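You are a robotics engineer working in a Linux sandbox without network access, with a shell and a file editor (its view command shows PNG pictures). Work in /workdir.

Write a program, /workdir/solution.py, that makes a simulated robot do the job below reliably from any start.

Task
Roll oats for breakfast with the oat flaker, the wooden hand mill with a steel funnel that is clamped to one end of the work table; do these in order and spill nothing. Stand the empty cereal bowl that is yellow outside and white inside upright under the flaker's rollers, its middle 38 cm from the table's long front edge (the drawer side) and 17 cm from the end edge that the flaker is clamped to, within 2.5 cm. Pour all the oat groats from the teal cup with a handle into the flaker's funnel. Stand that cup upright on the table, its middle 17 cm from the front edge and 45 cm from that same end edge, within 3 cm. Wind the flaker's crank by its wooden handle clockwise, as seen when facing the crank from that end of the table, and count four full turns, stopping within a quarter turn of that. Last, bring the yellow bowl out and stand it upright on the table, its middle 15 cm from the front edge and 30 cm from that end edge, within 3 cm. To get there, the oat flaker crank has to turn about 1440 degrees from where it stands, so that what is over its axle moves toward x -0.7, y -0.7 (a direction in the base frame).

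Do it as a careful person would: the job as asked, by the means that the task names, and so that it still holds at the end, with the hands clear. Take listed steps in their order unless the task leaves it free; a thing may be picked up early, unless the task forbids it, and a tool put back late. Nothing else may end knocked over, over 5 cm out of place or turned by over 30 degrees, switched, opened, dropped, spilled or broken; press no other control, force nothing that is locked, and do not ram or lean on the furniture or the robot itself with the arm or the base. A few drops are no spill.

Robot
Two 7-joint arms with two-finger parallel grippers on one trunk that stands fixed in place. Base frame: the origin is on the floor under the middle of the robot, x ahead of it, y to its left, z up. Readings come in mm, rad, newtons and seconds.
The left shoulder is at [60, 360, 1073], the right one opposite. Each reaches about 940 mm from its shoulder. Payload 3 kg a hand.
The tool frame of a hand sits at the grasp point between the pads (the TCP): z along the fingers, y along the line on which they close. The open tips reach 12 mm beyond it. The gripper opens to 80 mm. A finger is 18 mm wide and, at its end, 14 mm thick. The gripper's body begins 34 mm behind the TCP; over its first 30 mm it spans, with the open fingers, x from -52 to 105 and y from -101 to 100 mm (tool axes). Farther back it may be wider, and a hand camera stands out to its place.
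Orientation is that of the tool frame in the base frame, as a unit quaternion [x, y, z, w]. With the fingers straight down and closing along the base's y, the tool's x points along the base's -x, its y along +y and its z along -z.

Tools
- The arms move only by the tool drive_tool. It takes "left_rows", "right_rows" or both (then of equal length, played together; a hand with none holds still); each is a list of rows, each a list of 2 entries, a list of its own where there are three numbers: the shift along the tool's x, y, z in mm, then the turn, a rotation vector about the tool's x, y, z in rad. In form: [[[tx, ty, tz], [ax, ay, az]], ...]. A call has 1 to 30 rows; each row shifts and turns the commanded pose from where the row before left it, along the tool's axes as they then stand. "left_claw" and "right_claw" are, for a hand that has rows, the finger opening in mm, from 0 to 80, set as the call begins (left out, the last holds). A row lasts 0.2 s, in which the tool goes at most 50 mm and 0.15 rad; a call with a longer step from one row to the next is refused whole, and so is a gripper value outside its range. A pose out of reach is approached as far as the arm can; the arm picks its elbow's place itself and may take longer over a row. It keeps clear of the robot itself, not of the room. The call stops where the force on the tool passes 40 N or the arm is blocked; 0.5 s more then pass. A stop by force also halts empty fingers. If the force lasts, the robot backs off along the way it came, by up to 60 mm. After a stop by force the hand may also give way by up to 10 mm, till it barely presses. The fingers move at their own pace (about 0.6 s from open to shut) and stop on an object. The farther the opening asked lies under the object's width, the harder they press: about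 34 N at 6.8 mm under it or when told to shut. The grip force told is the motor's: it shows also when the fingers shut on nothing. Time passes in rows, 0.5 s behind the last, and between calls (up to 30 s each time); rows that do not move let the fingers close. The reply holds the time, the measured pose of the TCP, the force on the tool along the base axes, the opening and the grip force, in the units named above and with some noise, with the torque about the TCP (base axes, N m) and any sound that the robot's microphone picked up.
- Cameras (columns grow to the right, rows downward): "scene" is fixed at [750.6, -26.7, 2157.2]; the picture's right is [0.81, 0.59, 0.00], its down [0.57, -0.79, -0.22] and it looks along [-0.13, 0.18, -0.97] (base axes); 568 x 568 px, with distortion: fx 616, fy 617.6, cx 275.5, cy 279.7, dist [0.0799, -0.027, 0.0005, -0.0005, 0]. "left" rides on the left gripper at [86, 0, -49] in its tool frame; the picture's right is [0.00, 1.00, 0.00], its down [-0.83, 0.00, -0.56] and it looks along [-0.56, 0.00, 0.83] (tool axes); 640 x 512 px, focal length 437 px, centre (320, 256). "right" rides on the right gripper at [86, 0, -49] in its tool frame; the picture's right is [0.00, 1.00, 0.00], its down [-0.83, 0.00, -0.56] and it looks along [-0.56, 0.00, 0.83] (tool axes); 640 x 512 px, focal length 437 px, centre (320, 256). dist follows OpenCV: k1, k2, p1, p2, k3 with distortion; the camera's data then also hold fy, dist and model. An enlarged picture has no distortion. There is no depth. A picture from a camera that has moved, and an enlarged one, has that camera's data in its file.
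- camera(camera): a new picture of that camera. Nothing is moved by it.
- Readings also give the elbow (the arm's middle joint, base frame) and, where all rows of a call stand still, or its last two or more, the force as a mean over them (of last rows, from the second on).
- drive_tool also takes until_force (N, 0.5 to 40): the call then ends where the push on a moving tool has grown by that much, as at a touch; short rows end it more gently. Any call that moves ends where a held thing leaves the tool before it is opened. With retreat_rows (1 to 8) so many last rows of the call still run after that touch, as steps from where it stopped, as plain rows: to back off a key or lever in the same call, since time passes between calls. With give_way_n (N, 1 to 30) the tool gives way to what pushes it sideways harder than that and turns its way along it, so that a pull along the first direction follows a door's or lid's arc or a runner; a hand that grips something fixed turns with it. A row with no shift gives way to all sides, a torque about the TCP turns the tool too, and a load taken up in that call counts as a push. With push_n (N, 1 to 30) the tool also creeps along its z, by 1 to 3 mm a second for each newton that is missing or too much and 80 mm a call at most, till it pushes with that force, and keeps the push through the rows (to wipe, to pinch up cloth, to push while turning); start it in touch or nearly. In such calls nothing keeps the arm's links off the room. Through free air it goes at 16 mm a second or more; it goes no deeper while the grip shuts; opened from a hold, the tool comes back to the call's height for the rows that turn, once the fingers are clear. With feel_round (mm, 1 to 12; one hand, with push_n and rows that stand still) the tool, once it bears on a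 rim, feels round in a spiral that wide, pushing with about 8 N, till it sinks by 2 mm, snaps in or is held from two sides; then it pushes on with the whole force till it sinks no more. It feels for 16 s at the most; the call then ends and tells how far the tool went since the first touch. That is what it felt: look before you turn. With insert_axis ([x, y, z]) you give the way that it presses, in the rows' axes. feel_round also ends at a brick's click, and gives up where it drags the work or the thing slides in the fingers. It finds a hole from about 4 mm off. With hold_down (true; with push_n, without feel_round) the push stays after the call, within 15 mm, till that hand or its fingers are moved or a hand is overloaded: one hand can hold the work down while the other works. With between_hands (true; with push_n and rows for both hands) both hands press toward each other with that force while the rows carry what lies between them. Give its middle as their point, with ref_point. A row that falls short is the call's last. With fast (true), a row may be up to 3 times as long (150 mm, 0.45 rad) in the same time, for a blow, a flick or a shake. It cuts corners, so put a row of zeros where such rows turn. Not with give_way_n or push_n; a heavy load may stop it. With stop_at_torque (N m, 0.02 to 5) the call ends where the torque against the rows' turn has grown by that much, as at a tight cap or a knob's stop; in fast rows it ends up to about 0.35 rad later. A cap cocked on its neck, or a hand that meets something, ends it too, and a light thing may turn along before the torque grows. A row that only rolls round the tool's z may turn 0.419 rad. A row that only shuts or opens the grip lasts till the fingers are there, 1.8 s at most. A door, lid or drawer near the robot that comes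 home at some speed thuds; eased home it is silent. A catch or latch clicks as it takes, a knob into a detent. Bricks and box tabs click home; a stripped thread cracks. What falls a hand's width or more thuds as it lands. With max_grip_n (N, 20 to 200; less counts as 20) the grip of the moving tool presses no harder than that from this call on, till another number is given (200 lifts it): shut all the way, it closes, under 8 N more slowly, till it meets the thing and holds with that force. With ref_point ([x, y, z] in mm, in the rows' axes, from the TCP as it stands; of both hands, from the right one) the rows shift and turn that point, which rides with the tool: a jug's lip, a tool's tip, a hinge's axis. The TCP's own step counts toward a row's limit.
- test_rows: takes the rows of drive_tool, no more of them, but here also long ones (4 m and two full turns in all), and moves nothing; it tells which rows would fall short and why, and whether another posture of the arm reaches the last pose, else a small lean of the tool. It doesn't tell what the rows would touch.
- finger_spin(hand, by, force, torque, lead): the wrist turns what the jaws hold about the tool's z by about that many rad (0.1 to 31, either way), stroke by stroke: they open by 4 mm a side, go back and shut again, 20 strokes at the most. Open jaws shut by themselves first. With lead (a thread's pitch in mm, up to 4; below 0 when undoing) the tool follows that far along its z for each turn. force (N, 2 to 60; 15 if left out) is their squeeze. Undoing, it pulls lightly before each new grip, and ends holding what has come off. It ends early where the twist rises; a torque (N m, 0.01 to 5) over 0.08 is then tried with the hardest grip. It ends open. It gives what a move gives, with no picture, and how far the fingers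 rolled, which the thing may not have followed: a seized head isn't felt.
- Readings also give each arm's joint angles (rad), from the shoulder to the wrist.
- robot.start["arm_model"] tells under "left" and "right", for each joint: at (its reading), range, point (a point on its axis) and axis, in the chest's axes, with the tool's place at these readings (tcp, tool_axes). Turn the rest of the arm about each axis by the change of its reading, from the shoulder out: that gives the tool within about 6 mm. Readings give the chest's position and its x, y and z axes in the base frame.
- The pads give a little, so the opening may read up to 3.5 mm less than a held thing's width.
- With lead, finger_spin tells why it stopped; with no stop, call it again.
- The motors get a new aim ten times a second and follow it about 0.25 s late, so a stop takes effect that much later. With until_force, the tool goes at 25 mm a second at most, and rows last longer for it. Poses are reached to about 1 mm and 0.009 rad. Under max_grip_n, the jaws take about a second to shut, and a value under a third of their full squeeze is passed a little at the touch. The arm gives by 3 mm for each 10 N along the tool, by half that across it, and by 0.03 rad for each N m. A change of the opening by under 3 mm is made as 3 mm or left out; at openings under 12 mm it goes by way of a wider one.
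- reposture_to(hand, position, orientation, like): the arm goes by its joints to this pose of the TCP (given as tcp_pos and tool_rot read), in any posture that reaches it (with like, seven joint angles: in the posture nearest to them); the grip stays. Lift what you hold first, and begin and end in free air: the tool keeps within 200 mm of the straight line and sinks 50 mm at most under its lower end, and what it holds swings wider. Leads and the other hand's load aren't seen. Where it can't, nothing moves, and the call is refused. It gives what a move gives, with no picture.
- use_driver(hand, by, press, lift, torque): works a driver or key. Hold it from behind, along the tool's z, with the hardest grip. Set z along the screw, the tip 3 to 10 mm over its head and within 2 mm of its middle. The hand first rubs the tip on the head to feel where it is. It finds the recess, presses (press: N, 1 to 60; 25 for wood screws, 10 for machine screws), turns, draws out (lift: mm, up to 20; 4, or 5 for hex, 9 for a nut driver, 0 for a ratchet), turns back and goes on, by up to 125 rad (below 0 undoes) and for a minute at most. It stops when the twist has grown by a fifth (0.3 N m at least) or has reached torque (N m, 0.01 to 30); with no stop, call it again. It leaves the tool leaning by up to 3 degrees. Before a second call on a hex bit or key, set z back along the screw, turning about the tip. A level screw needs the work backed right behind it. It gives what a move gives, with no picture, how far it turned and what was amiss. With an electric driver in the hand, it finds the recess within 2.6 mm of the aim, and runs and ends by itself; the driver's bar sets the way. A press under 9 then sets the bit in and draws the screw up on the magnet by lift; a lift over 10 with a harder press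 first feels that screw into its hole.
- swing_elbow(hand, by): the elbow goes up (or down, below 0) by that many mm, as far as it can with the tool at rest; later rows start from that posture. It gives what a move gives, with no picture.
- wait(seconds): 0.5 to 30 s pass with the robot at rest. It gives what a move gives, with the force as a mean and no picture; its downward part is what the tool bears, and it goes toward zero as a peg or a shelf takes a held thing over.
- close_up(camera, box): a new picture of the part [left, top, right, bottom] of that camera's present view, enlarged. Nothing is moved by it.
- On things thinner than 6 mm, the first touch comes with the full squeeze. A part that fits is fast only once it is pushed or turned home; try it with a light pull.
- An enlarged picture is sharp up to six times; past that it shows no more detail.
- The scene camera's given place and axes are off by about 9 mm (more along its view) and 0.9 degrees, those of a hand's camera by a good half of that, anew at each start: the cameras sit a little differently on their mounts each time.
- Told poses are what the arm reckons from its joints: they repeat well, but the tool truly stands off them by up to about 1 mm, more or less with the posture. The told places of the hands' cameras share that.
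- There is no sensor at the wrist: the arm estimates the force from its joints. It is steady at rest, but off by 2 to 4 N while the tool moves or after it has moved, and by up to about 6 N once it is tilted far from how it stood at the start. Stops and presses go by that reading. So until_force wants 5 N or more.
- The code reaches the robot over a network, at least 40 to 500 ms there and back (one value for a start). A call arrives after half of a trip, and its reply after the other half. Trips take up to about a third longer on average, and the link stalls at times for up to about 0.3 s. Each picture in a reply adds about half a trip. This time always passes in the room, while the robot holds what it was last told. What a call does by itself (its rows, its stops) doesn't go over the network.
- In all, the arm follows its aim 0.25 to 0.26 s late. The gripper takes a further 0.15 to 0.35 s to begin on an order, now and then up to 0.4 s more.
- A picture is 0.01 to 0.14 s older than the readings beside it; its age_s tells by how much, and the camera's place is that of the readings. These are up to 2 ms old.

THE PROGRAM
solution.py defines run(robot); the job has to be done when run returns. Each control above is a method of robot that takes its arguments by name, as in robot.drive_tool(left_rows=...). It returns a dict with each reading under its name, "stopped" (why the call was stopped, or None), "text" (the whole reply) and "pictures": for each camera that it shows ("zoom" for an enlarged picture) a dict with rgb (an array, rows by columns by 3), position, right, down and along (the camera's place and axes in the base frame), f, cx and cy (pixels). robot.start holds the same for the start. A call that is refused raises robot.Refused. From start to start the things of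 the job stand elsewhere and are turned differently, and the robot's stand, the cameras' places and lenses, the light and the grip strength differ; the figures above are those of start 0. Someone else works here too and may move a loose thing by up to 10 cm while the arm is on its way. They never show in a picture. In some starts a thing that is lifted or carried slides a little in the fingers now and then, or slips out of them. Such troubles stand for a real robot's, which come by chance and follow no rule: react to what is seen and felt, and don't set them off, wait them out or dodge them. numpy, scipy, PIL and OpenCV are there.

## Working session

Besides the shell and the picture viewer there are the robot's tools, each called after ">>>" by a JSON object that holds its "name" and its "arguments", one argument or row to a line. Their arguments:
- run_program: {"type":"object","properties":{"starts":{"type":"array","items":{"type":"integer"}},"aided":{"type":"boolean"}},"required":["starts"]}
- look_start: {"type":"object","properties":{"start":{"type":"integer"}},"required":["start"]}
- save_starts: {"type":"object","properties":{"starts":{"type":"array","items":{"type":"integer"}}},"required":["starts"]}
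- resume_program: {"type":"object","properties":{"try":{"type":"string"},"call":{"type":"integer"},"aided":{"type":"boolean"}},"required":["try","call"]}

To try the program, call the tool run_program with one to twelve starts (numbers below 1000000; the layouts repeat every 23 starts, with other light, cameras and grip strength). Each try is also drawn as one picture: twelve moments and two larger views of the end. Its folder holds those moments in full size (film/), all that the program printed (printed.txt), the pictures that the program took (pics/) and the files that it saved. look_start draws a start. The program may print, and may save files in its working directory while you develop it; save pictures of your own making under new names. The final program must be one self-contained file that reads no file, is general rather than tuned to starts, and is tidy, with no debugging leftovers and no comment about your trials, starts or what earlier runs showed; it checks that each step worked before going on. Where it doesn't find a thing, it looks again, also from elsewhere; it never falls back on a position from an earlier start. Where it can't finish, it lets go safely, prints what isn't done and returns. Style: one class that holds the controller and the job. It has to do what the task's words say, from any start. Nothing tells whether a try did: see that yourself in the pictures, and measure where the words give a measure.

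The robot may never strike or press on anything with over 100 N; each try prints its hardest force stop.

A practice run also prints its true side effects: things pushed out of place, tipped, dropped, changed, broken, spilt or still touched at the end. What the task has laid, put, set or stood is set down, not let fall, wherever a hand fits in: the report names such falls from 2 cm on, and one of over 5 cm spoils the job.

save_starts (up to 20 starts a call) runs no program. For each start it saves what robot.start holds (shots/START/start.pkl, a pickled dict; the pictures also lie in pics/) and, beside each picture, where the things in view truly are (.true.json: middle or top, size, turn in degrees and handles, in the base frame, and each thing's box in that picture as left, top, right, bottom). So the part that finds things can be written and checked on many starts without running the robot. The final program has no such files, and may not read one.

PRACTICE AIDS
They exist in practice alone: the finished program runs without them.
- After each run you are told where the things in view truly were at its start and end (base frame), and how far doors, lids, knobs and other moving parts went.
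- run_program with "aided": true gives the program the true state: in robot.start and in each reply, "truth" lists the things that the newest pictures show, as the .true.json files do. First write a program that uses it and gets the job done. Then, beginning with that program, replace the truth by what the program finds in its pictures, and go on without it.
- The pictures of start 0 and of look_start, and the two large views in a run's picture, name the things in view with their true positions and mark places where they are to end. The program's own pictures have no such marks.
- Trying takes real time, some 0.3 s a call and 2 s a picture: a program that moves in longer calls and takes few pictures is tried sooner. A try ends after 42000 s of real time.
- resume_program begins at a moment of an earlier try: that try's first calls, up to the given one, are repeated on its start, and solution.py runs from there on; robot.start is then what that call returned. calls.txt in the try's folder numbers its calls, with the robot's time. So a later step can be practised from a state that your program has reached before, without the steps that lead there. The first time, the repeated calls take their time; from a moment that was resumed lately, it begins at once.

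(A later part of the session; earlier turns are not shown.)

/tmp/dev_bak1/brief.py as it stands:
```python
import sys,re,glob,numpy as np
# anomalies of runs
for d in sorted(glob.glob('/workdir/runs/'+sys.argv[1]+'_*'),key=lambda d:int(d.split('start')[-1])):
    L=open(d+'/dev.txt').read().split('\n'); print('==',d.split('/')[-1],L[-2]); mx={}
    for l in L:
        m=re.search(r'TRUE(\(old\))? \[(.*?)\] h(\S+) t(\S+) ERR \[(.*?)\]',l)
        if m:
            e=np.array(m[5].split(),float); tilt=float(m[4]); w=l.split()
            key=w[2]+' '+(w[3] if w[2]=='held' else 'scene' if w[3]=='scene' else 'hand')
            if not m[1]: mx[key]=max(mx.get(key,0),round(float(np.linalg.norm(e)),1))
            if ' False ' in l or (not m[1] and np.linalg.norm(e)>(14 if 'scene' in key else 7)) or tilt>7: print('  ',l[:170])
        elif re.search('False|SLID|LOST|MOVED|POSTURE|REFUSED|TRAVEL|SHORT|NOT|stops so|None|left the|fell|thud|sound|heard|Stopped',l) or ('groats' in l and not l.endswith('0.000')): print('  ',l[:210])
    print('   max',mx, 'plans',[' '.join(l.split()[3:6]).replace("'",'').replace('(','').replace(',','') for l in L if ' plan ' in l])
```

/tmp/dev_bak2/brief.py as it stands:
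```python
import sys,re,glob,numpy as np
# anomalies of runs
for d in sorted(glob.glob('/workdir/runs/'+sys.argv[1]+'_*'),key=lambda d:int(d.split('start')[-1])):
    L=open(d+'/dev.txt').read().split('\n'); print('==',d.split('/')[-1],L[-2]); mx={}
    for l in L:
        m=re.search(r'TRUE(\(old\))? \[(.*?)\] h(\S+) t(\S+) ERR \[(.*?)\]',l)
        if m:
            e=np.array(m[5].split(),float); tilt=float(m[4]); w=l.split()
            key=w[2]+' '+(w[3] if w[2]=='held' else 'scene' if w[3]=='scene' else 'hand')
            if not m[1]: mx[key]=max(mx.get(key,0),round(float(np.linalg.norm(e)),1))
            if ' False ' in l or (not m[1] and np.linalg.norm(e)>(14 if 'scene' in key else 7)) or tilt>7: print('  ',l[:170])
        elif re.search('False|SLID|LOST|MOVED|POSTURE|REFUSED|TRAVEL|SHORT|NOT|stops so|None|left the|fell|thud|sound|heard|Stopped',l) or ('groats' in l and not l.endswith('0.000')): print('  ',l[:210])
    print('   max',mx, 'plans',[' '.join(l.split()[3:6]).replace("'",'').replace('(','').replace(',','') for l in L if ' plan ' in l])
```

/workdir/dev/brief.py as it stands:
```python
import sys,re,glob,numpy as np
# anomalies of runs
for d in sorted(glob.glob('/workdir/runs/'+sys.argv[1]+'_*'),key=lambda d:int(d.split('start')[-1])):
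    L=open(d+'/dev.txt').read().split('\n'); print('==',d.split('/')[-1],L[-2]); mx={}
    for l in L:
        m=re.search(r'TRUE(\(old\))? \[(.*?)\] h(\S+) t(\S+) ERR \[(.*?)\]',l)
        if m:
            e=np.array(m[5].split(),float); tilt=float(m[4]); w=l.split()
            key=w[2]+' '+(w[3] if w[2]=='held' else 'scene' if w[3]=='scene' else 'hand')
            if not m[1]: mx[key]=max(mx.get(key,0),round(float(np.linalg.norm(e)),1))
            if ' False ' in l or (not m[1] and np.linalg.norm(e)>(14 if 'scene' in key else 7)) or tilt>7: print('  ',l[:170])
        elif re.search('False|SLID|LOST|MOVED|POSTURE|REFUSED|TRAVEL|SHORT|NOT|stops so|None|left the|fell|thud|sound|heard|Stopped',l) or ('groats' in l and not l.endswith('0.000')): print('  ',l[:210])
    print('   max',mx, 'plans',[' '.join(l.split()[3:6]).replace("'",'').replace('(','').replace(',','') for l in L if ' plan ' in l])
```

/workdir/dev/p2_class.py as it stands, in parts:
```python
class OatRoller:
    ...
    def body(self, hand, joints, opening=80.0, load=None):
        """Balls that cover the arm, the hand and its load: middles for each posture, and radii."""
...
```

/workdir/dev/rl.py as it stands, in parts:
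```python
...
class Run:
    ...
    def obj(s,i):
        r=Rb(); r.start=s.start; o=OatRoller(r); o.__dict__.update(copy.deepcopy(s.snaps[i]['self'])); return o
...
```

```bash
cd /workdir; cat runs/021_start176/dev.txt | cut -c1-230; python dev/brief.py 021 | cut -c1-230
```

```text
#6 t5 funnel scene [(0.85, [96.0, 212.0]), (0.25, [452.0, 40.0]), (0.21, [180.0, 448.0])]
#10 t11 funnel left [(0.87, [52.0, 400.0])]
#13 t16 funnel scene [(0.86, [106.0, 400.0])]
#16 t22 adjust 5 {'table': 0.93, 'flaker': 0.95, 'hand': 0.96} [ 163.4 -121.2  899.3] -45.10 [ 79.4 398.3   0. ] TABLE ERR [ 1.5 -0.1 -0.7] -0.10 FLAKER ERR [ 1.5 -1.9 -0.7]
#18 t24 adjust 6 {'table': 0.91, 'flaker': 0.86, 'hand': 0.96} [ 162.5 -121.5  898.9] -44.98 [ 79.7 398.4   0. ] TABLE ERR [ 1.1 -0.9 -1.1] 0.02 FLAKER ERR [ 0.6 -2.4 -1.1]
#20 t27 sight scene bowl True 0.91 (79.5,169.0,0.0 h0 t0.0)  TRUE [ 78.8 168.1  30. ] h-104 t0 ERR [ 1.7  0.1 -1.3]
#20 t27 sight scene cup True 0.94 (305.0,273.0,0.0 h90 t0.0)  TRUE [307.2 296.1  35. ] h90 t0 ERR [-1.3 -0.3 -1.1]
#20 t27 plan transfer ('right', 1.53, '(159.0,384.0,0.0 h-60 t0.0)') 4s
#23 t36 sight right bowl True 0.92 (79.0,168.5,0.0 h0 t0.0)  TRUE [ 78.8 168.1  30. ] h-104 t0 ERR [ 1.2 -0.4 -1.3]
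#25 t39 sight right bowl True 0.97 (78.0,168.0,0.0 h0 t0.0)  TRUE [ 78.8 168.1  30. ] h-104 t0 ERR [ 0.2 -0.9 -1.3]
#27 t44 grasp right bowl True 3.6 27.9 [-1.0, 2.9, 7.1]
#29 t45 held bowl lifted w3.2 (78.7,166.5,32.0 h0 t1.0)  TRUE [ 77.4 161.   60. ] h-97 t4 ERR [1.8 4.9 0.7]
#31 t49 held bowl carried w3.2 (158.7,382.7,34.6 h-60 t0.4)  TRUE [155.2 380.2  63. ] h-157 t4 ERR [4.6 1.8 0.4]
#31 t49 lower w3.2
   #32 t53.2 drive_tool stopped in row 14 (right hand): the force on the tool changed by as much as was asked; the commanded pose now lies on the row's line, as far along as the tool got
#33 t55 move short lower right [ 0.9 -1.2 21.7] [-0.5, 0.0, 0.2] w 3.1
#33 t55 release z2.0 
#36 t58 sight right bowl True 0.98 (154.4,382.1,0.0 h-60 t0.0)  TRUE [157.3 382.3  30. ] h-157 t0 ERR [-2.  -1.1 -1.3]
#39 t63 sight scene bowl True 0.95 (230.5,426.0,0.0 h0 t0.0)  TRUE [231.6 429.7  30. ] h-161 t0 ERR [-0.2 -4.5 -1.3]
#39 t63 sight scene cup True 0.94 (305.0,273.0,0.0 h90 t0.0)  TRUE [307.2 296.1  35. ] h90 t0 ERR [-1.3 -0.3 -1.1]
#39 t63 plan transfer None 0s
#39 t63 plan transfer ('right', 0.34, '(300.0,195.0,0.0 h60 t0.0)') 18s
#44 t91 sight right cup True 0.80 (306.5,276.5,0.0 h92 t0.0)  TRUE [307.2 296.1  35. ] h90 t0 ERR [-0.6  3.2 -1.1]
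#46 t93 sight right cup True 0.78 (305.0,273.5,0.0 h92 t0.0)  TRUE [307.2 296.1  35. ] h90 t0 ERR [-2.1  0.2 -1.1]
#48 t98 grasp right cup True 66.4 28.1 [-0.2, -0.7, 1.9]
#50 t100 held cup lifted w66.4 (304.8,273.3,35.1 h92 t0.1)  TRUE [306.5 295.3  70. ] h90 t0 ERR [-1.7  0.7 -1. ]
#52 t103 held cup carried w66.4 (299.6,195.2,34.7 h60 t0.2)  TRUE [313.6 213.3  70. ] h58 t0 ERR [-1.3  1.5 -1.4]
#52 t103 lower w66.4
   #53 t106.5 drive_tool stopped in row 14 (right hand): the force on the tool changed by as much as was asked; the commanded pose now lies on the row's line, as far along as the tool got
#54 t108 move short lower right [ 0.3  0.  20. ] [-0.2, -0.9, 1.3] w 66.4
#54 t108 release z0.0 
#57 t112 sight right cup True 0.81 (303.7,192.7,0.0 h60 t0.0)  TRUE [314.3 212.6  35. ] h58 t0 ERR [ 2.  -0.2 -1.1]
#60 t116 sight scene bowl True 0.95 (230.5,426.0,0.0 h0 t0.0)  TRUE [231.6 429.7  30. ] h-161 t0 ERR [-0.2 -4.5 -1.3]
#60 t116 sight scene cup True 0.94 (302.0,193.0,0.0 h60 t0.0)  TRUE [314.3 212.6  35. ] h58 t0 ERR [ 0.3  0.  -1.1]
#60 t116 plan transfer None 1s
#60 t116 plan transfer None 1s
#60 t116 end 362s real
== 021_start107 #269 t528 end 1689s real
      #105 reposture_to REFUSED it found no way there; nothing moved
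   #105 t223 POSTURE right [0.47, -0.32, 0.52, 2.26, -1.27, 2.06, -2.02] [0.85, -0.18, 0.77, 2.53, -1.9, 2.1, -2.73] [0.47, -0.32, 0.52, 2.26, -1.27, 2.06, -2.02]
   #105 t223 TRAVEL right False 0.70 wind
   #254 t508 held bowl lifted w3.0 (158.3,378.4,31.8 h-60 t0.8)  TRUE [148.8 380.9  50. ] h-144 t3 ERR [ 9.9 -4.3 11.1]
   #256 t512 held bowl carried w3.0 (300.9,148.6,35.2 h-60 t0.2)  TRUE [292.4 151.1  53. ] h-144 t2 ERR [ 9.9 -4.2 11.5]
   #262 t522 release z11.5 SLID
   max {'sight scene': 5.4, 'sight hand': 6.4, 'held bowl': 15.7, 'held cup': 2.6} plans ['transfer right 1.5', 'pour right 5.18', 'transfer right 2.78', 'pour left 3.03', 'wind right 8.99', 'wind right 9.79', 'transfer right 0.91
== 021_start130 #272 t541 end 1679s real
   #23 t33 sight right bowl True 1.00 (84.0,134.0,0.0 h0 t0.0)  TRUE [ 86.6 119.3  30. ] h-104 t0 ERR [-2.7 15.6  0.3]
   #37 t57 held bowl carried w2.8 (159.4,382.8,35.0 h-60 t0.1)  TRUE [153.1 385.2  62. ] h-156 t4 ERR [ 6.1 -1.4  3.3]
   #95 t204 held cup carried w66.3 (439.8,170.1,34.2 h-0 t0.1)  TRUE [457.9 166.7  72. ] h-1 t11 ERR [ 5.2  4.7 -2.3]
      #112 reposture_to REFUSED it found no way there; nothing moved
   #112 t239 POSTURE right [0.47, -0.32, 0.52, 2.24, -1.26, 2.07, -2.03] [0.85, -0.17, 0.76, 2.52, -1.9, 2.11, -2.73] [0.47, -0.32, 0.52, 2.24, -1.26, 2.07, -2.03]
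   #112 t239 TRAVEL right False 0.70 wind
   #244 t498 MOVE SHORT withdraw right [ 41.3  41.9 -41.5] [1.6, -0.7, -0.6] w 50.5
   #261 t526 held bowl lifted w3.7 (153.5,378.4,32.4 h-60 t0.6)  TRUE [146.7 380.2  58. ] h-147 t4 ERR [ 6.3 -0.6  4.7]
   #263 t530 held bowl carried w3.7 (299.9,149.0,35.6 h-60 t0.1)  TRUE [293.1 150.4  62. ] h-147 t4 ERR [ 6.7 -0.2  4. ]
   max {'sight scene': 5.5, 'sight hand': 15.8, 'held bowl': 7.9, 'held cup': 7.4} plans ['transfer right 1.44', 'transfer right 1.39', 'pour left 5.03', 'transfer right 2.65', 'pour left 3.03', 'wind right 9.61', 'wind right 9.68
== 021_start154 #265 t529 end 1620s real
      #107 reposture_to REFUSED it found no way there; nothing moved
   #107 t220 POSTURE left [-0.78, 0.05, 0.13, 1.98, 0.46, 2.09, -0.72] [-1.55, 0.71, 0.52, 2.26, 0.91, 2.19, -0.81] [-0.78, 0.05, 0.13, 1.98, 0.46, 2.09, -0.72]
   #107 t220 TRAVEL left False 0.66 wind
   max {'sight scene': 9.4, 'sight hand': 6.8, 'held bowl': 5.3, 'held cup': 4.8} plans ['transfer right 0.67', 'pour right 5.1', 'transfer right 2.69', 'pour right 3.2', 'wind left 2.6', 'wind left 2.63', 'transfer right 1.47']
== 021_start156 #260 t483 end 1546s real
   #229 t436 MOVE SHORT strokes left [ 0.3 -7.9 -2.7] [-0.8, -0.3, -4.7] w 50.4
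   #231 t439 MOVE SHORT withdraw left [-0.1  3.1  4.7] [-0.9, -0.6, -4.5] w 50.4
   max {'sight scene': 6.5, 'sight hand': 4.8, 'held bowl': 3.4, 'held cup': 3.5} plans ['transfer right 0.69', 'pour left 10.91', 'transfer right 5.49', 'pour left 5.21', 'wind left 2.53', 'transfer right 0.84']
== 021_start157 #308 t557 end 1773s real
      #9 reposture_to REFUSED it found no way there; nothing moved
   #9 t8 POSTURE left [0.45, -0.33, 0.05, 1.4, 0.02, 2.08, 0.51] [-0.19, 0.2, 0.01, 1.15, 0.9, 1.78, 1.21] [0.45, -0.33, 0.05, 1.4, 0.02, 2.08, 0.51]
   #9 t8 TRAVEL left False 0.87 look_at
   #30 t42 held bowl lifted w2.8 (172.5,127.2,30.1 h0 t1.2)  TRUE [165.1 129.9  54. ] h107 t3 ERR [ 5.9 -2.5  5.3]
   #32 t45 held bowl carried w2.8 (159.2,383.8,34.3 h0 t0.3)  TRUE [151.  385.9  58. ] h107 t2 ERR [ 6.3 -2.4  5.4]
   #38 t54 release z6.2 SLID
      #75 t126.2 drive_tool stopped in row 4 (right hand): the held thing left the tool; the commanded pose is now the measured one
   #76 t128 MOVE SHORT lift right [ 0.1  0.6 -0.9] [-1.0, 1.6, 1.1] w 5.2
   #77 t128 held cup lifted w5.2 (520.0,140.0,33.7 h92 t0.2)  TRUE [493.9 173.   41. ] h83 t12 ERR [23.8 -8.9 27.1]
   #79 t132 held cup carried w5.2 (119.7,195.9,35.3 h60 t0.3)  TRUE [113.5 236.7  43. ] h51 t12 ERR [ 16.7 -21.1  26.7]
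   #85 t141 release z27.8 SLID
      #106 t171.9 drive_tool stopped in row 9 (right hand): the held thing left the tool; the commanded pose is now the measured one
   #107 t173 MOVE SHORT bring_up right [  45.9 -152.6 -229.7] [-1.2, -1.8, -1.5] w 0.0
   #107 t173 LOST cup (88.2,210.7,155.9 h15 t110.0)
   max {'sight scene': 7.6, 'sight hand': 5.4, 'held bowl': 8.6, 'held cup': 37.9} plans ['transfer right 0.6', 'transfer right 1.58', 'pour right 5.2', 'transfer right 2.86', 'pour right 3.14', 'pour right 3.15', 'wind left 2.57'
== 021_start158 #280 t632 end 1903s real
   #37 t72 sight right bowl False 0.26 (171.4,333.6,0.0 h-30 t0.0)  TRUE [169.4 320.8  30. ] h-24 t0 ERR [ 1.8 15.  -0.5]
   max {'sight scene': 7.8, 'sight hand': 15.1, 'held bowl': 5.3, 'held cup': 3.3} plans ['transfer right 0.71', 'transfer right 0.83', 'pour right 8.87', 'transfer right 5.51', 'pour left 5.3', 'wind left 2.53', 'transfer right 1
== 021_start160 #256 t558 end 1766s real
   max {'sight scene': 6.6, 'sight hand': 3.2, 'held bowl': 5.0, 'held cup': 3.7} plans ['transfer right 1.77', 'pour right 6.55', 'transfer right 2.81', 'pour right 3.13', 'wind left 2.98', 'transfer right 0.97']
== 021_start161 #283 t588 end 1753s real
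   max {'sight scene': 5.2, 'sight hand': 5.6, 'held bowl': 3.3, 'held cup': 5.2} plans ['transfer right 1.38', 'pour left 11.38', 'transfer right 2.57', 'pour left 4.25', 'transfer right 0.21', 'wind left 2.55', 'transfer right 2
== 021_start164 #247 t483 end 1513s real
   #26 t37 sight right bowl False 0.27 (79.5,204.0,0.0 h0 t0.0)  TRUE [ 76.  101.6  30. ] h99 t0 ERR [  3.8 103.   -0.5]
   max {'sight scene': 5.5, 'sight hand': 103.1, 'held bowl': 4.2, 'held cup': 2.8} plans ['transfer right 2.7', 'transfer right 3.49', 'pour right 2.96', 'wind left 4.91', 'transfer right 0.56']
== 021_start165 #284 t537 end 1644s real
   max {'sight scene': 4.7, 'sight hand': 3.4, 'held bowl': 3.5, 'held cup': 3.4} plans ['transfer right 0.85', 'pour right 6.23', 'transfer right 3.14', 'pour left 4.56', 'transfer right 0.24', 'wind left 2.5', 'transfer right 0.
== 021_start176 #60 t116 end 362s real
   #39 t63 plan transfer None 0s
   #60 t116 plan transfer None 1s
   #60 t116 plan transfer None 1s
   max {'sight scene': 4.7, 'sight hand': 3.4, 'held bowl': 5.3, 'held cup': 2.4} plans ['transfer right 1.53', 'transfer None 0s', 'transfer right 0.34', 'transfer None 1s', 'transfer None 1s']
== 021_start199 #283 t605 end 1854s real
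   #25 t40 sight right bowl False 0.32 (59.5,199.0,0.0 h0 t0.0)  TRUE [93.7 86.8 36. ] h-84 t12 ERR [-34.8 112.8  -6.6]
      #114 reposture_to REFUSED it found no way there; nothing moved
   #114 t259 POSTURE right [0.46, -0.33, 0.54, 2.26, -1.26, 2.06, -2.02] [0.85, -0.18, 0.77, 2.53, -1.9, 2.11, -2.73] [0.46, -0.33, 0.54, 2.26, -1.26, 2.06, -2.02]
   #114 t259 TRAVEL right False 0.70 wind
      #122 reposture_to REFUSED it found no way there; nothing moved
   #122 t277 POSTURE right [0.62, -0.22, 0.66, 2.15, -1.03, 1.36, -2.31] [0.64, 0.35, 0.82, 1.97, -1.34, 1.26, -3.12] [0.62, -0.22, 0.66, 2.15, -1.03, 1.36, -2.31]
   #122 t277 TRAVEL right False 0.81 wind
   #272 t589 held bowl lifted w4.4 (154.0,383.4,33.5 h-90 t0.5)  TRUE [147.4 382.3  59. ] h-160 t5 ERR [6.  1.8 3.9]
   #274 t593 held bowl carried w4.4 (300.3,149.5,35.5 h-90 t0.1)  TRUE [293.8 148.3  61. ] h-160 t4 ERR [5.9 1.7 3.8]
   max {'sight scene': 4.9, 'sight hand': 118.2, 'held bowl': 7.4, 'held cup': 3.6} plans ['transfer right 1.7', 'transfer right 1.57', 'pour left 5.01', 'transfer right 2.65', 'pour left 2.92', 'wind right 8.94', 'wind right 9.75
```

View /workdir/runs/021_start176/film.png

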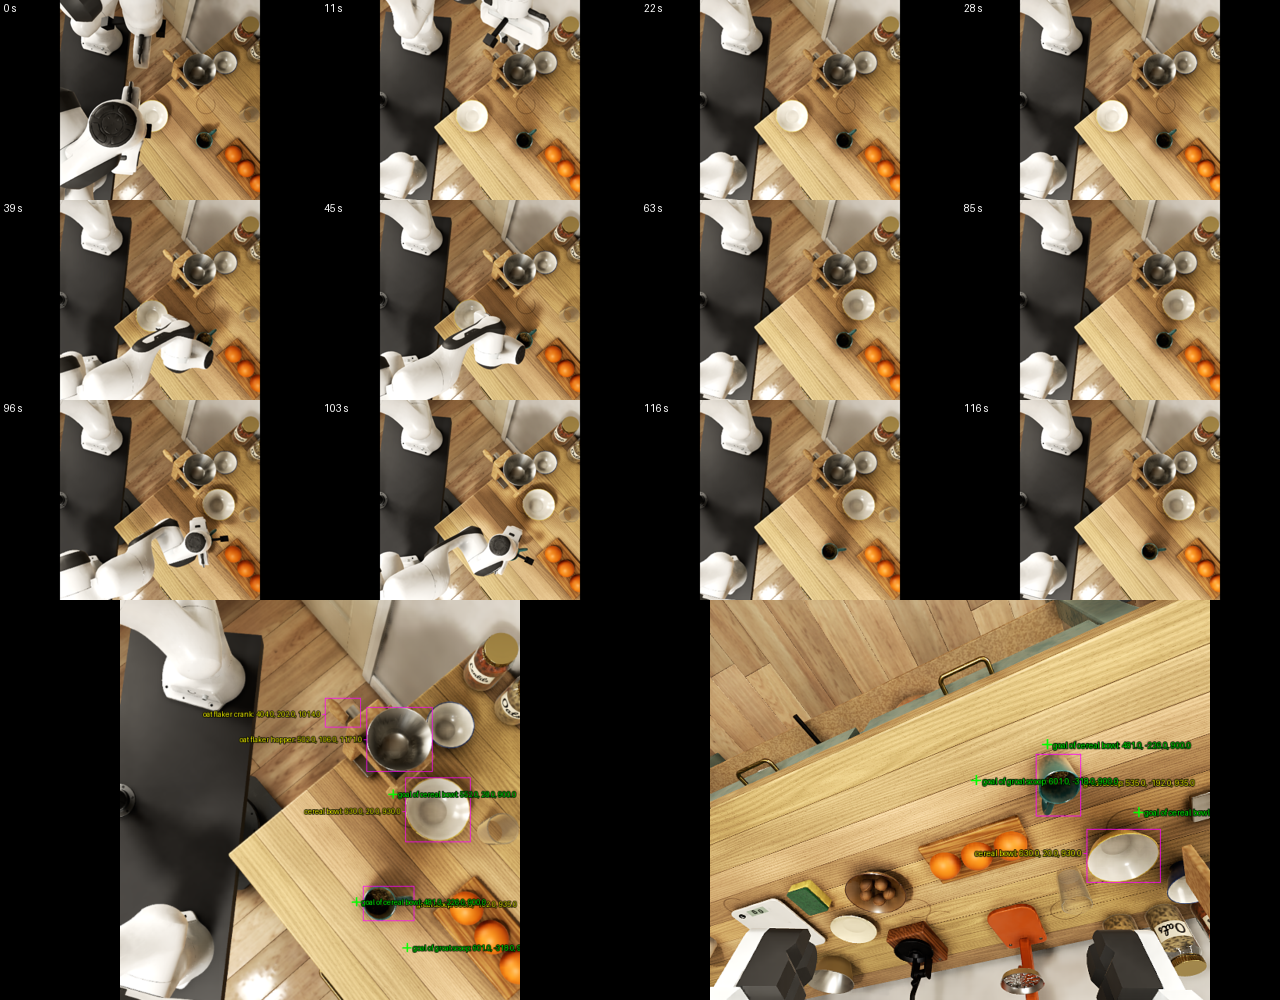

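```bash
cd /workdir; sed -n 8,22p runs/021_start199/dev.txt | cut -c1-200; echo; grep -n -A32 "#7[0-3] .*grasp" runs/021_start157/dev.txt | cut -c1-200 | head -60; cat > /tmp/a.py <<'E'
exec(open('/workdir/dev/rl.py').read())
R=Run('021_start176'); o=R.obj([i for i,s in enumerate(R.snaps) if s['n']==36][0])
st={x[0]:x for x in R.log}
q=[np.array(st[n][3]['right_joint angles']) for n in (35,37,38)]
print([st[n][1] for n in range(34,40)],[st[n][3].get('right_wrist_force') for n in (35,37,38)])
d=np.vstack([np.linspace(a,b,12) for a,b in zip(q,q[1:])])
m,r=o.body('right',d,36); b=o.things['bowl'][:3,3]
g=np.hypot(np.maximum(np.hypot(m[...,0]-b[0],m[...,1]-b[1])-71,0),np.maximum(m[...,2]-60,0))-r
print('gap to bowl on the way back',g.min(1).round())
R=Run('021_start156'); st={x[0]:x for x in R.log}
for n in range(226,233):
    _,name,k,rep=st[n]; print(n,name,{a:(np.round(np.array(b).sum(0),2).tolist() if 'rows' in a else b) for a,b in k.items()},np.round(rep.get('left_joint angles',[]),2).tolist(),rep.get('left_wrist_force'))
E
python /tmp/a.py
```

```text
#20 t29 plan transfer ('right', 1.7, '(159.0,384.0,0.0 h-60 t0.0)') 4s
#23 t38 sight right bowl True 0.97 (79.5,168.0,0.0 h0 t0.0)  TRUE [ 78.8 168.1  30. ] h-104 t0 ERR [ 0.1  0.5 -0.6]
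#25 t40 sight right bowl False 0.32 (59.5,199.0,0.0 h0 t0.0)  TRUE [93.7 86.8 36. ] h-84 t12 ERR [-34.8 112.8  -6.6]
#28 t44 sight scene bowl True 0.89 (88.0,84.0,0.0 h0 t0.0)  TRUE [88.  83.9 30. ] h-84 t0 ERR [-0.6  0.7 -0.6]
#28 t44 sight scene cup True 0.88 (303.0,271.0,0.0 h90 t0.0)  TRUE [307.2 296.1  35. ] h90 t0 ERR [-4.8 -1.1 -0.4]
#28 t44 plan transfer ('right', 1.57, '(159.0,384.0,0.0 h-90 t0.0)') 5s
#31 t53 sight right bowl True 1.00 (88.5,84.0,0.0 h0 t0.0)  TRUE [88.  83.9 30. ] h-84 t0 ERR [-0.1  0.7 -0.6]
#33 t56 sight right bowl True 0.96 (89.0,83.5,0.0 h0 t0.0)  TRUE [88.  83.9 30. ] h-84 t0 ERR [ 0.4  0.2 -0.6]
#35 t62 grasp right bowl True 3.6 27.8 [1.3, 1.4, 9.9]
#37 t63 held bowl lifted w3.2 (90.2,82.0,32.2 h0 t1.2)  TRUE [88.  76.9 60. ] h-77 t4 ERR [0.9 5.7 1.6]
#39 t68 held bowl carried w3.2 (158.9,383.4,34.3 h-90 t0.5)  TRUE [153.1 383.7  62. ] h-167 t4 ERR [5.5 0.4 1.6]
#39 t68 lower w3.2
   #40 t72.3 drive_tool stopped in row 13 (right hand): the force on the tool changed by as much as was asked; the commanded pose now lies on the row's line, as far along as the tool got
#41 t74 move short lower right [ 0.1  0.5 23.6] [-2.4, -0.9, 0.5] w 3.2
#41 t74 release z3.6 

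['drive_tool', 'drive_tool', 'camera', 'reposture_to', 'reposture_to', 'camera'] [[-0.9, -0.1, 1.5], [-0.9, 0.0, 0.4], [-0.3, -0.7, 1.3]]
gap to bowl on the way back [ 60.  83. 104. 126. 150. 174. 200. 225. 251. 278. 305. 329. 329. 354. 379. 405. 430. 456. 482. 509. 535. 562. 575. 575.]
226 drive_tool {'left_rows': [[0, 0, 0], [0, 0, 0]], 'left_claw': 0} [-0.59, 0.26, 0.26, 2.28, 1.29, 1.76, -0.9] [-1.4, -1.7, -2.9]
227 drive_tool {'left_rows': [[-46.09, 91.79, -46.09], [-0.82, -0.0, 0.82]]} [-0.48, 0.13, 0.25, 2.28, 1.12, 1.02, -1.57] [-7.3, -4.9, -7.1]
228 drive_tool {'left_rows': [[0, 0, 0], [0, 0, 0]], 'left_claw': 50.0} [-0.48, 0.13, 0.25, 2.28, 1.12, 1.02, -1.58] [-0.8, -0.4, -4.6]
229 drive_tool {'left_rows': [[0.0, 0.0, 0.0], [-0.0, -0.0, 0.0]]} [-0.48, 0.13, 0.25, 2.28, 1.12, 1.02, -1.58] [-0.8, -0.3, -4.7]
230 drive_tool {'left_rows': [[0, 0, 0], [0, 0, 0]], 'left_claw': 50.0} [-0.48, 0.13, 0.25, 2.28, 1.12, 1.02, -1.58] [-0.7, -0.4, -4.7]
231 drive_tool {'left_rows': [[0.0, 0.0, -100.0], [-0.0, 0.0, 0.0]]} [-0.57, 0.01, 0.15, 2.24, 0.98, 1.22, -1.52] [-0.9, -0.6, -4.5]
232 reposture_to {'hand': 'left', 'position': [570.7179427950955, 438.7418105611859, 1141.7529053647847], 'like': [-0.5849603280419534, -0.10679319535424277, 0.13742863332538546, 2.1373838751663854, 0.9356236642488013, 1.3711674960442624, -1.3497093473330994], 'orientation': [0.25442037780888677, 0.8634255270771727, -0.35159407185401303, 0.25719299987403405]} [-0.57, -0.11, 0.13, 2.14, 0.93, 1.37, -1.35] [-0.8, -1.0, -4.1]
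```

```bash
cd /workdir; awk '/^#6[0-9] |^#[7-9][0-9] |^#1[0-3][0-9] |^   #/' runs/021_start157/dev.txt | sed -n 6,62p | cut -c1-190
```

```text
#61 t89 sight right bowl True 1.00 (159.4,381.6,0.0 h-0 t0.0)  TRUE [158.7 380.9  30. ] h106 t0 ERR [-1.4  0.2 -0.8]
#64 t93 sight scene bowl True 0.80 (157.5,375.5,0.0 h0 t0.0)  TRUE [158.7 380.9  30. ] h106 t0 ERR [-3.2 -5.9 -0.8]
#64 t93 sight scene cup True 0.89 (517.5,139.0,0.0 h92 t0.0)  TRUE [519.4 161.7  35. ] h90 t0 ERR [-4.   1.4 -0.6]
#65 t93 sight scene bowl True 0.80 (157.5,375.5,0.0 h0 t0.0)  TRUE [158.7 380.9  30. ] h106 t0 ERR [-3.2 -5.9 -0.8]
#65 t93 sight scene cup True 0.89 (517.5,139.0,0.0 h92 t0.0)  TRUE [519.4 161.7  35. ] h90 t0 ERR [-4.   1.4 -0.6]
#65 t93 plan pour ('right', 5.2, '(448.3,160.2,0.0 h80 t0.0)') 3s
#65 t93 plan transfer ('right', 2.86, '(120.0,195.0,0.0 h60 t0.0)') 3s
#70 t118 sight right cup True 0.76 (518.0,138.0,0.0 h90 t0.0)  TRUE [519.4 161.7  35. ] h90 t0 ERR [-2.7  0.4 -0.6]
#72 t120 sight right cup True 0.90 (519.5,139.5,0.0 h92 t0.0)  TRUE [519.4 161.7  35. ] h90 t0 ERR [-2.   1.9 -0.6]
#74 t124 grasp right cup True 66.6 42.4 [-1.2, -0.2, 0.9]
   #75 t126.2 drive_tool stopped in row 4 (right hand): the held thing left the tool; the commanded pose is now the measured one
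#76 t128 MOVE SHORT lift right [ 0.1  0.6 -0.9] [-1.0, 1.6, 1.1] w 5.2
#77 t128 held cup lifted w5.2 (520.0,140.0,33.7 h92 t0.2)  TRUE [493.9 173.   41. ] h83 t12 ERR [23.8 -8.9 27.1]
#79 t132 held cup carried w5.2 (119.7,195.9,35.3 h60 t0.3)  TRUE [113.5 236.7  43. ] h51 t12 ERR [ 16.7 -21.1  26.7]
#79 t132 lower w5.2
   #80 t134.3 drive_tool stopped in row 5 (right hand): the force on the tool changed by as much as was asked; the commanded pose now lies on the row's line, as far along as the tool got
#81 t136 move short lower right [ 0.1  0.6 48.1] [-0.3, -0.3, 1.0] w 5.2
   #82 t136.7 drive_tool stopped in row 3 (right hand): the force on the tool changed by as much as was asked; the commanded pose now lies on the row's line, as far along as the tool got
#83 t138 move short lower right [ 0.1  0.2 48. ] [-1.0, -0.2, 1.1] w 5.2
   #84 t139.3 drive_tool stopped in row 4 (right hand): the force on the tool changed by as much as was asked; the commanded pose now lies on the row's line, as far along as the tool got
#85 t141 move short lower right [-0.1  0.5 47.8] [-0.4, -1.0, 1.3] w 5.2
#85 t141 release z27.8 SLID
#88 t144 sight right cup True 0.89 (93.6,213.1,0.0 h52 t0.0)  TRUE [106.4 231.   35. ] h53 t0 ERR [ 0.1 -0.  -0.6]
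#91 t148 sight scene bowl True 0.80 (157.5,375.5,0.0 h0 t0.0)  TRUE [158.7 380.9  30. ] h106 t0 ERR [-3.2 -5.9 -0.8]
#91 t148 sight scene cup True 0.89 (92.5,214.0,0.0 h52 t0.0)  TRUE [106.4 231.   35. ] h53 t0 ERR [-1.   0.9 -0.6]
#91 t148 plan pour ('right', 3.14, '(442.3,163.6,0.0 h40 t0.0)') 4s
#96 t161 sight right cup True 0.98 (98.1,214.1,0.0 h50 t0.0)  TRUE [106.4 231.   35. ] h53 t0 ERR [ 5.3  0.5 -0.6]
#98 t163 sight right cup True 0.97 (95.1,212.6,0.0 h50 t0.0)  TRUE [106.4 231.   35. ] h53 t0 ERR [ 2.3 -1.  -0.6]
#100 t168 grasp right cup True 67.6 41.6 [-2.7, 0.0, -1.4]
#103 t169 held cup lifted w67.6 (94.7,212.3,35.0 h50 t0.0)  TRUE [106.4 229.6  70. ] h53 t0 ERR [ 1.8  0.1 -0.6]
#104 t169 slide 0.2 
#105 t169 held cup slide w67.6 (94.7,212.3,35.0 h50 t0.0)  TRUE [106.4 229.6  70. ] h53 t0 ERR [ 1.8  0.1 -0.6]
   #106 t171.9 drive_tool stopped in row 9 (right hand): the held thing left the tool; the commanded pose is now the measured one
#107 t173 MOVE SHORT bring_up right [  45.9 -152.6 -229.7] [-1.2, -1.8, -1.5] w 0.0
#107 t173 LOST cup (88.2,210.7,155.9 h15 t110.0)
#111 t189 sight scene bowl True 0.80 (157.5,375.5,0.0 h0 t0.0)  TRUE [158.7 380.9  30. ] h106 t0 ERR [-3.2 -5.9 -0.8]
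#111 t189 sight scene cup True 0.89 (67.0,200.0,0.0 h52 t0.0)  TRUE [ 81.  218.3  35. ] h54 t0 ERR [-1.  -0.4 -0.6]
#111 t189 plan pour ('right', 3.15, '(442.3,163.6,0.0 h40 t0.0)') 4s
#116 t202 sight right cup True 0.96 (72.0,201.5,0.0 h50 t0.0)  TRUE [ 81.  218.3  35. ] h54 t0 ERR [ 4.7  0.6 -0.6]
#118 t204 sight right cup True 0.90 (72.5,200.0,0.0 h54 t0.0)  TRUE [ 81.  218.3  35. ] h54 t0 ERR [ 3.9  0.1 -0.6]
#120 t208 grasp right cup True 67.6 41.9 [-2.5, -1.7, -1.0]
#123 t210 held cup lifted w67.6 (72.1,200.1,34.4 h54 t0.1)  TRUE [ 81.7 216.2  70. ] h55 t0 ERR [ 2.8  2.3 -1.3]
#124 t210 slide 0.2 
#125 t210 held cup slide w67.6 (72.1,200.1,34.4 h54 t0.1)  TRUE [ 81.7 216.2  70. ] h55 t0 ERR [ 2.8  2.3 -1.3]
#129 t224 slide 0.0 
#130 t224 held cup slide w67.6 (49.8,366.1,328.5 h84 t0.1)  TRUE [ 49.9 385.2 364. ] h85 t0 ERR [ 0.6  3.5 -1.1]
#136 t242 groats 0.000
#137 t247 tip_out True
#139 t253 held cup carried w67.6 (442.9,162.0,35.8 h40 t0.2)  TRUE [457.1 175.8  71. ] h41 t0 ERR [ 2.5  1.7 -0.9]
#139 t253 lower w67.6
   #140 t257.0 drive_tool stopped in row 15 (right hand): the force on the tool changed by as much as was asked; the commanded pose now lies on the row's line, as far along as the tool got
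   #299 t547.5 drive_tool stopped in row 15 (right hand): the force on the tool changed by as much as was asked; the commanded pose now lies on the row's line, as far along as the tool got
```

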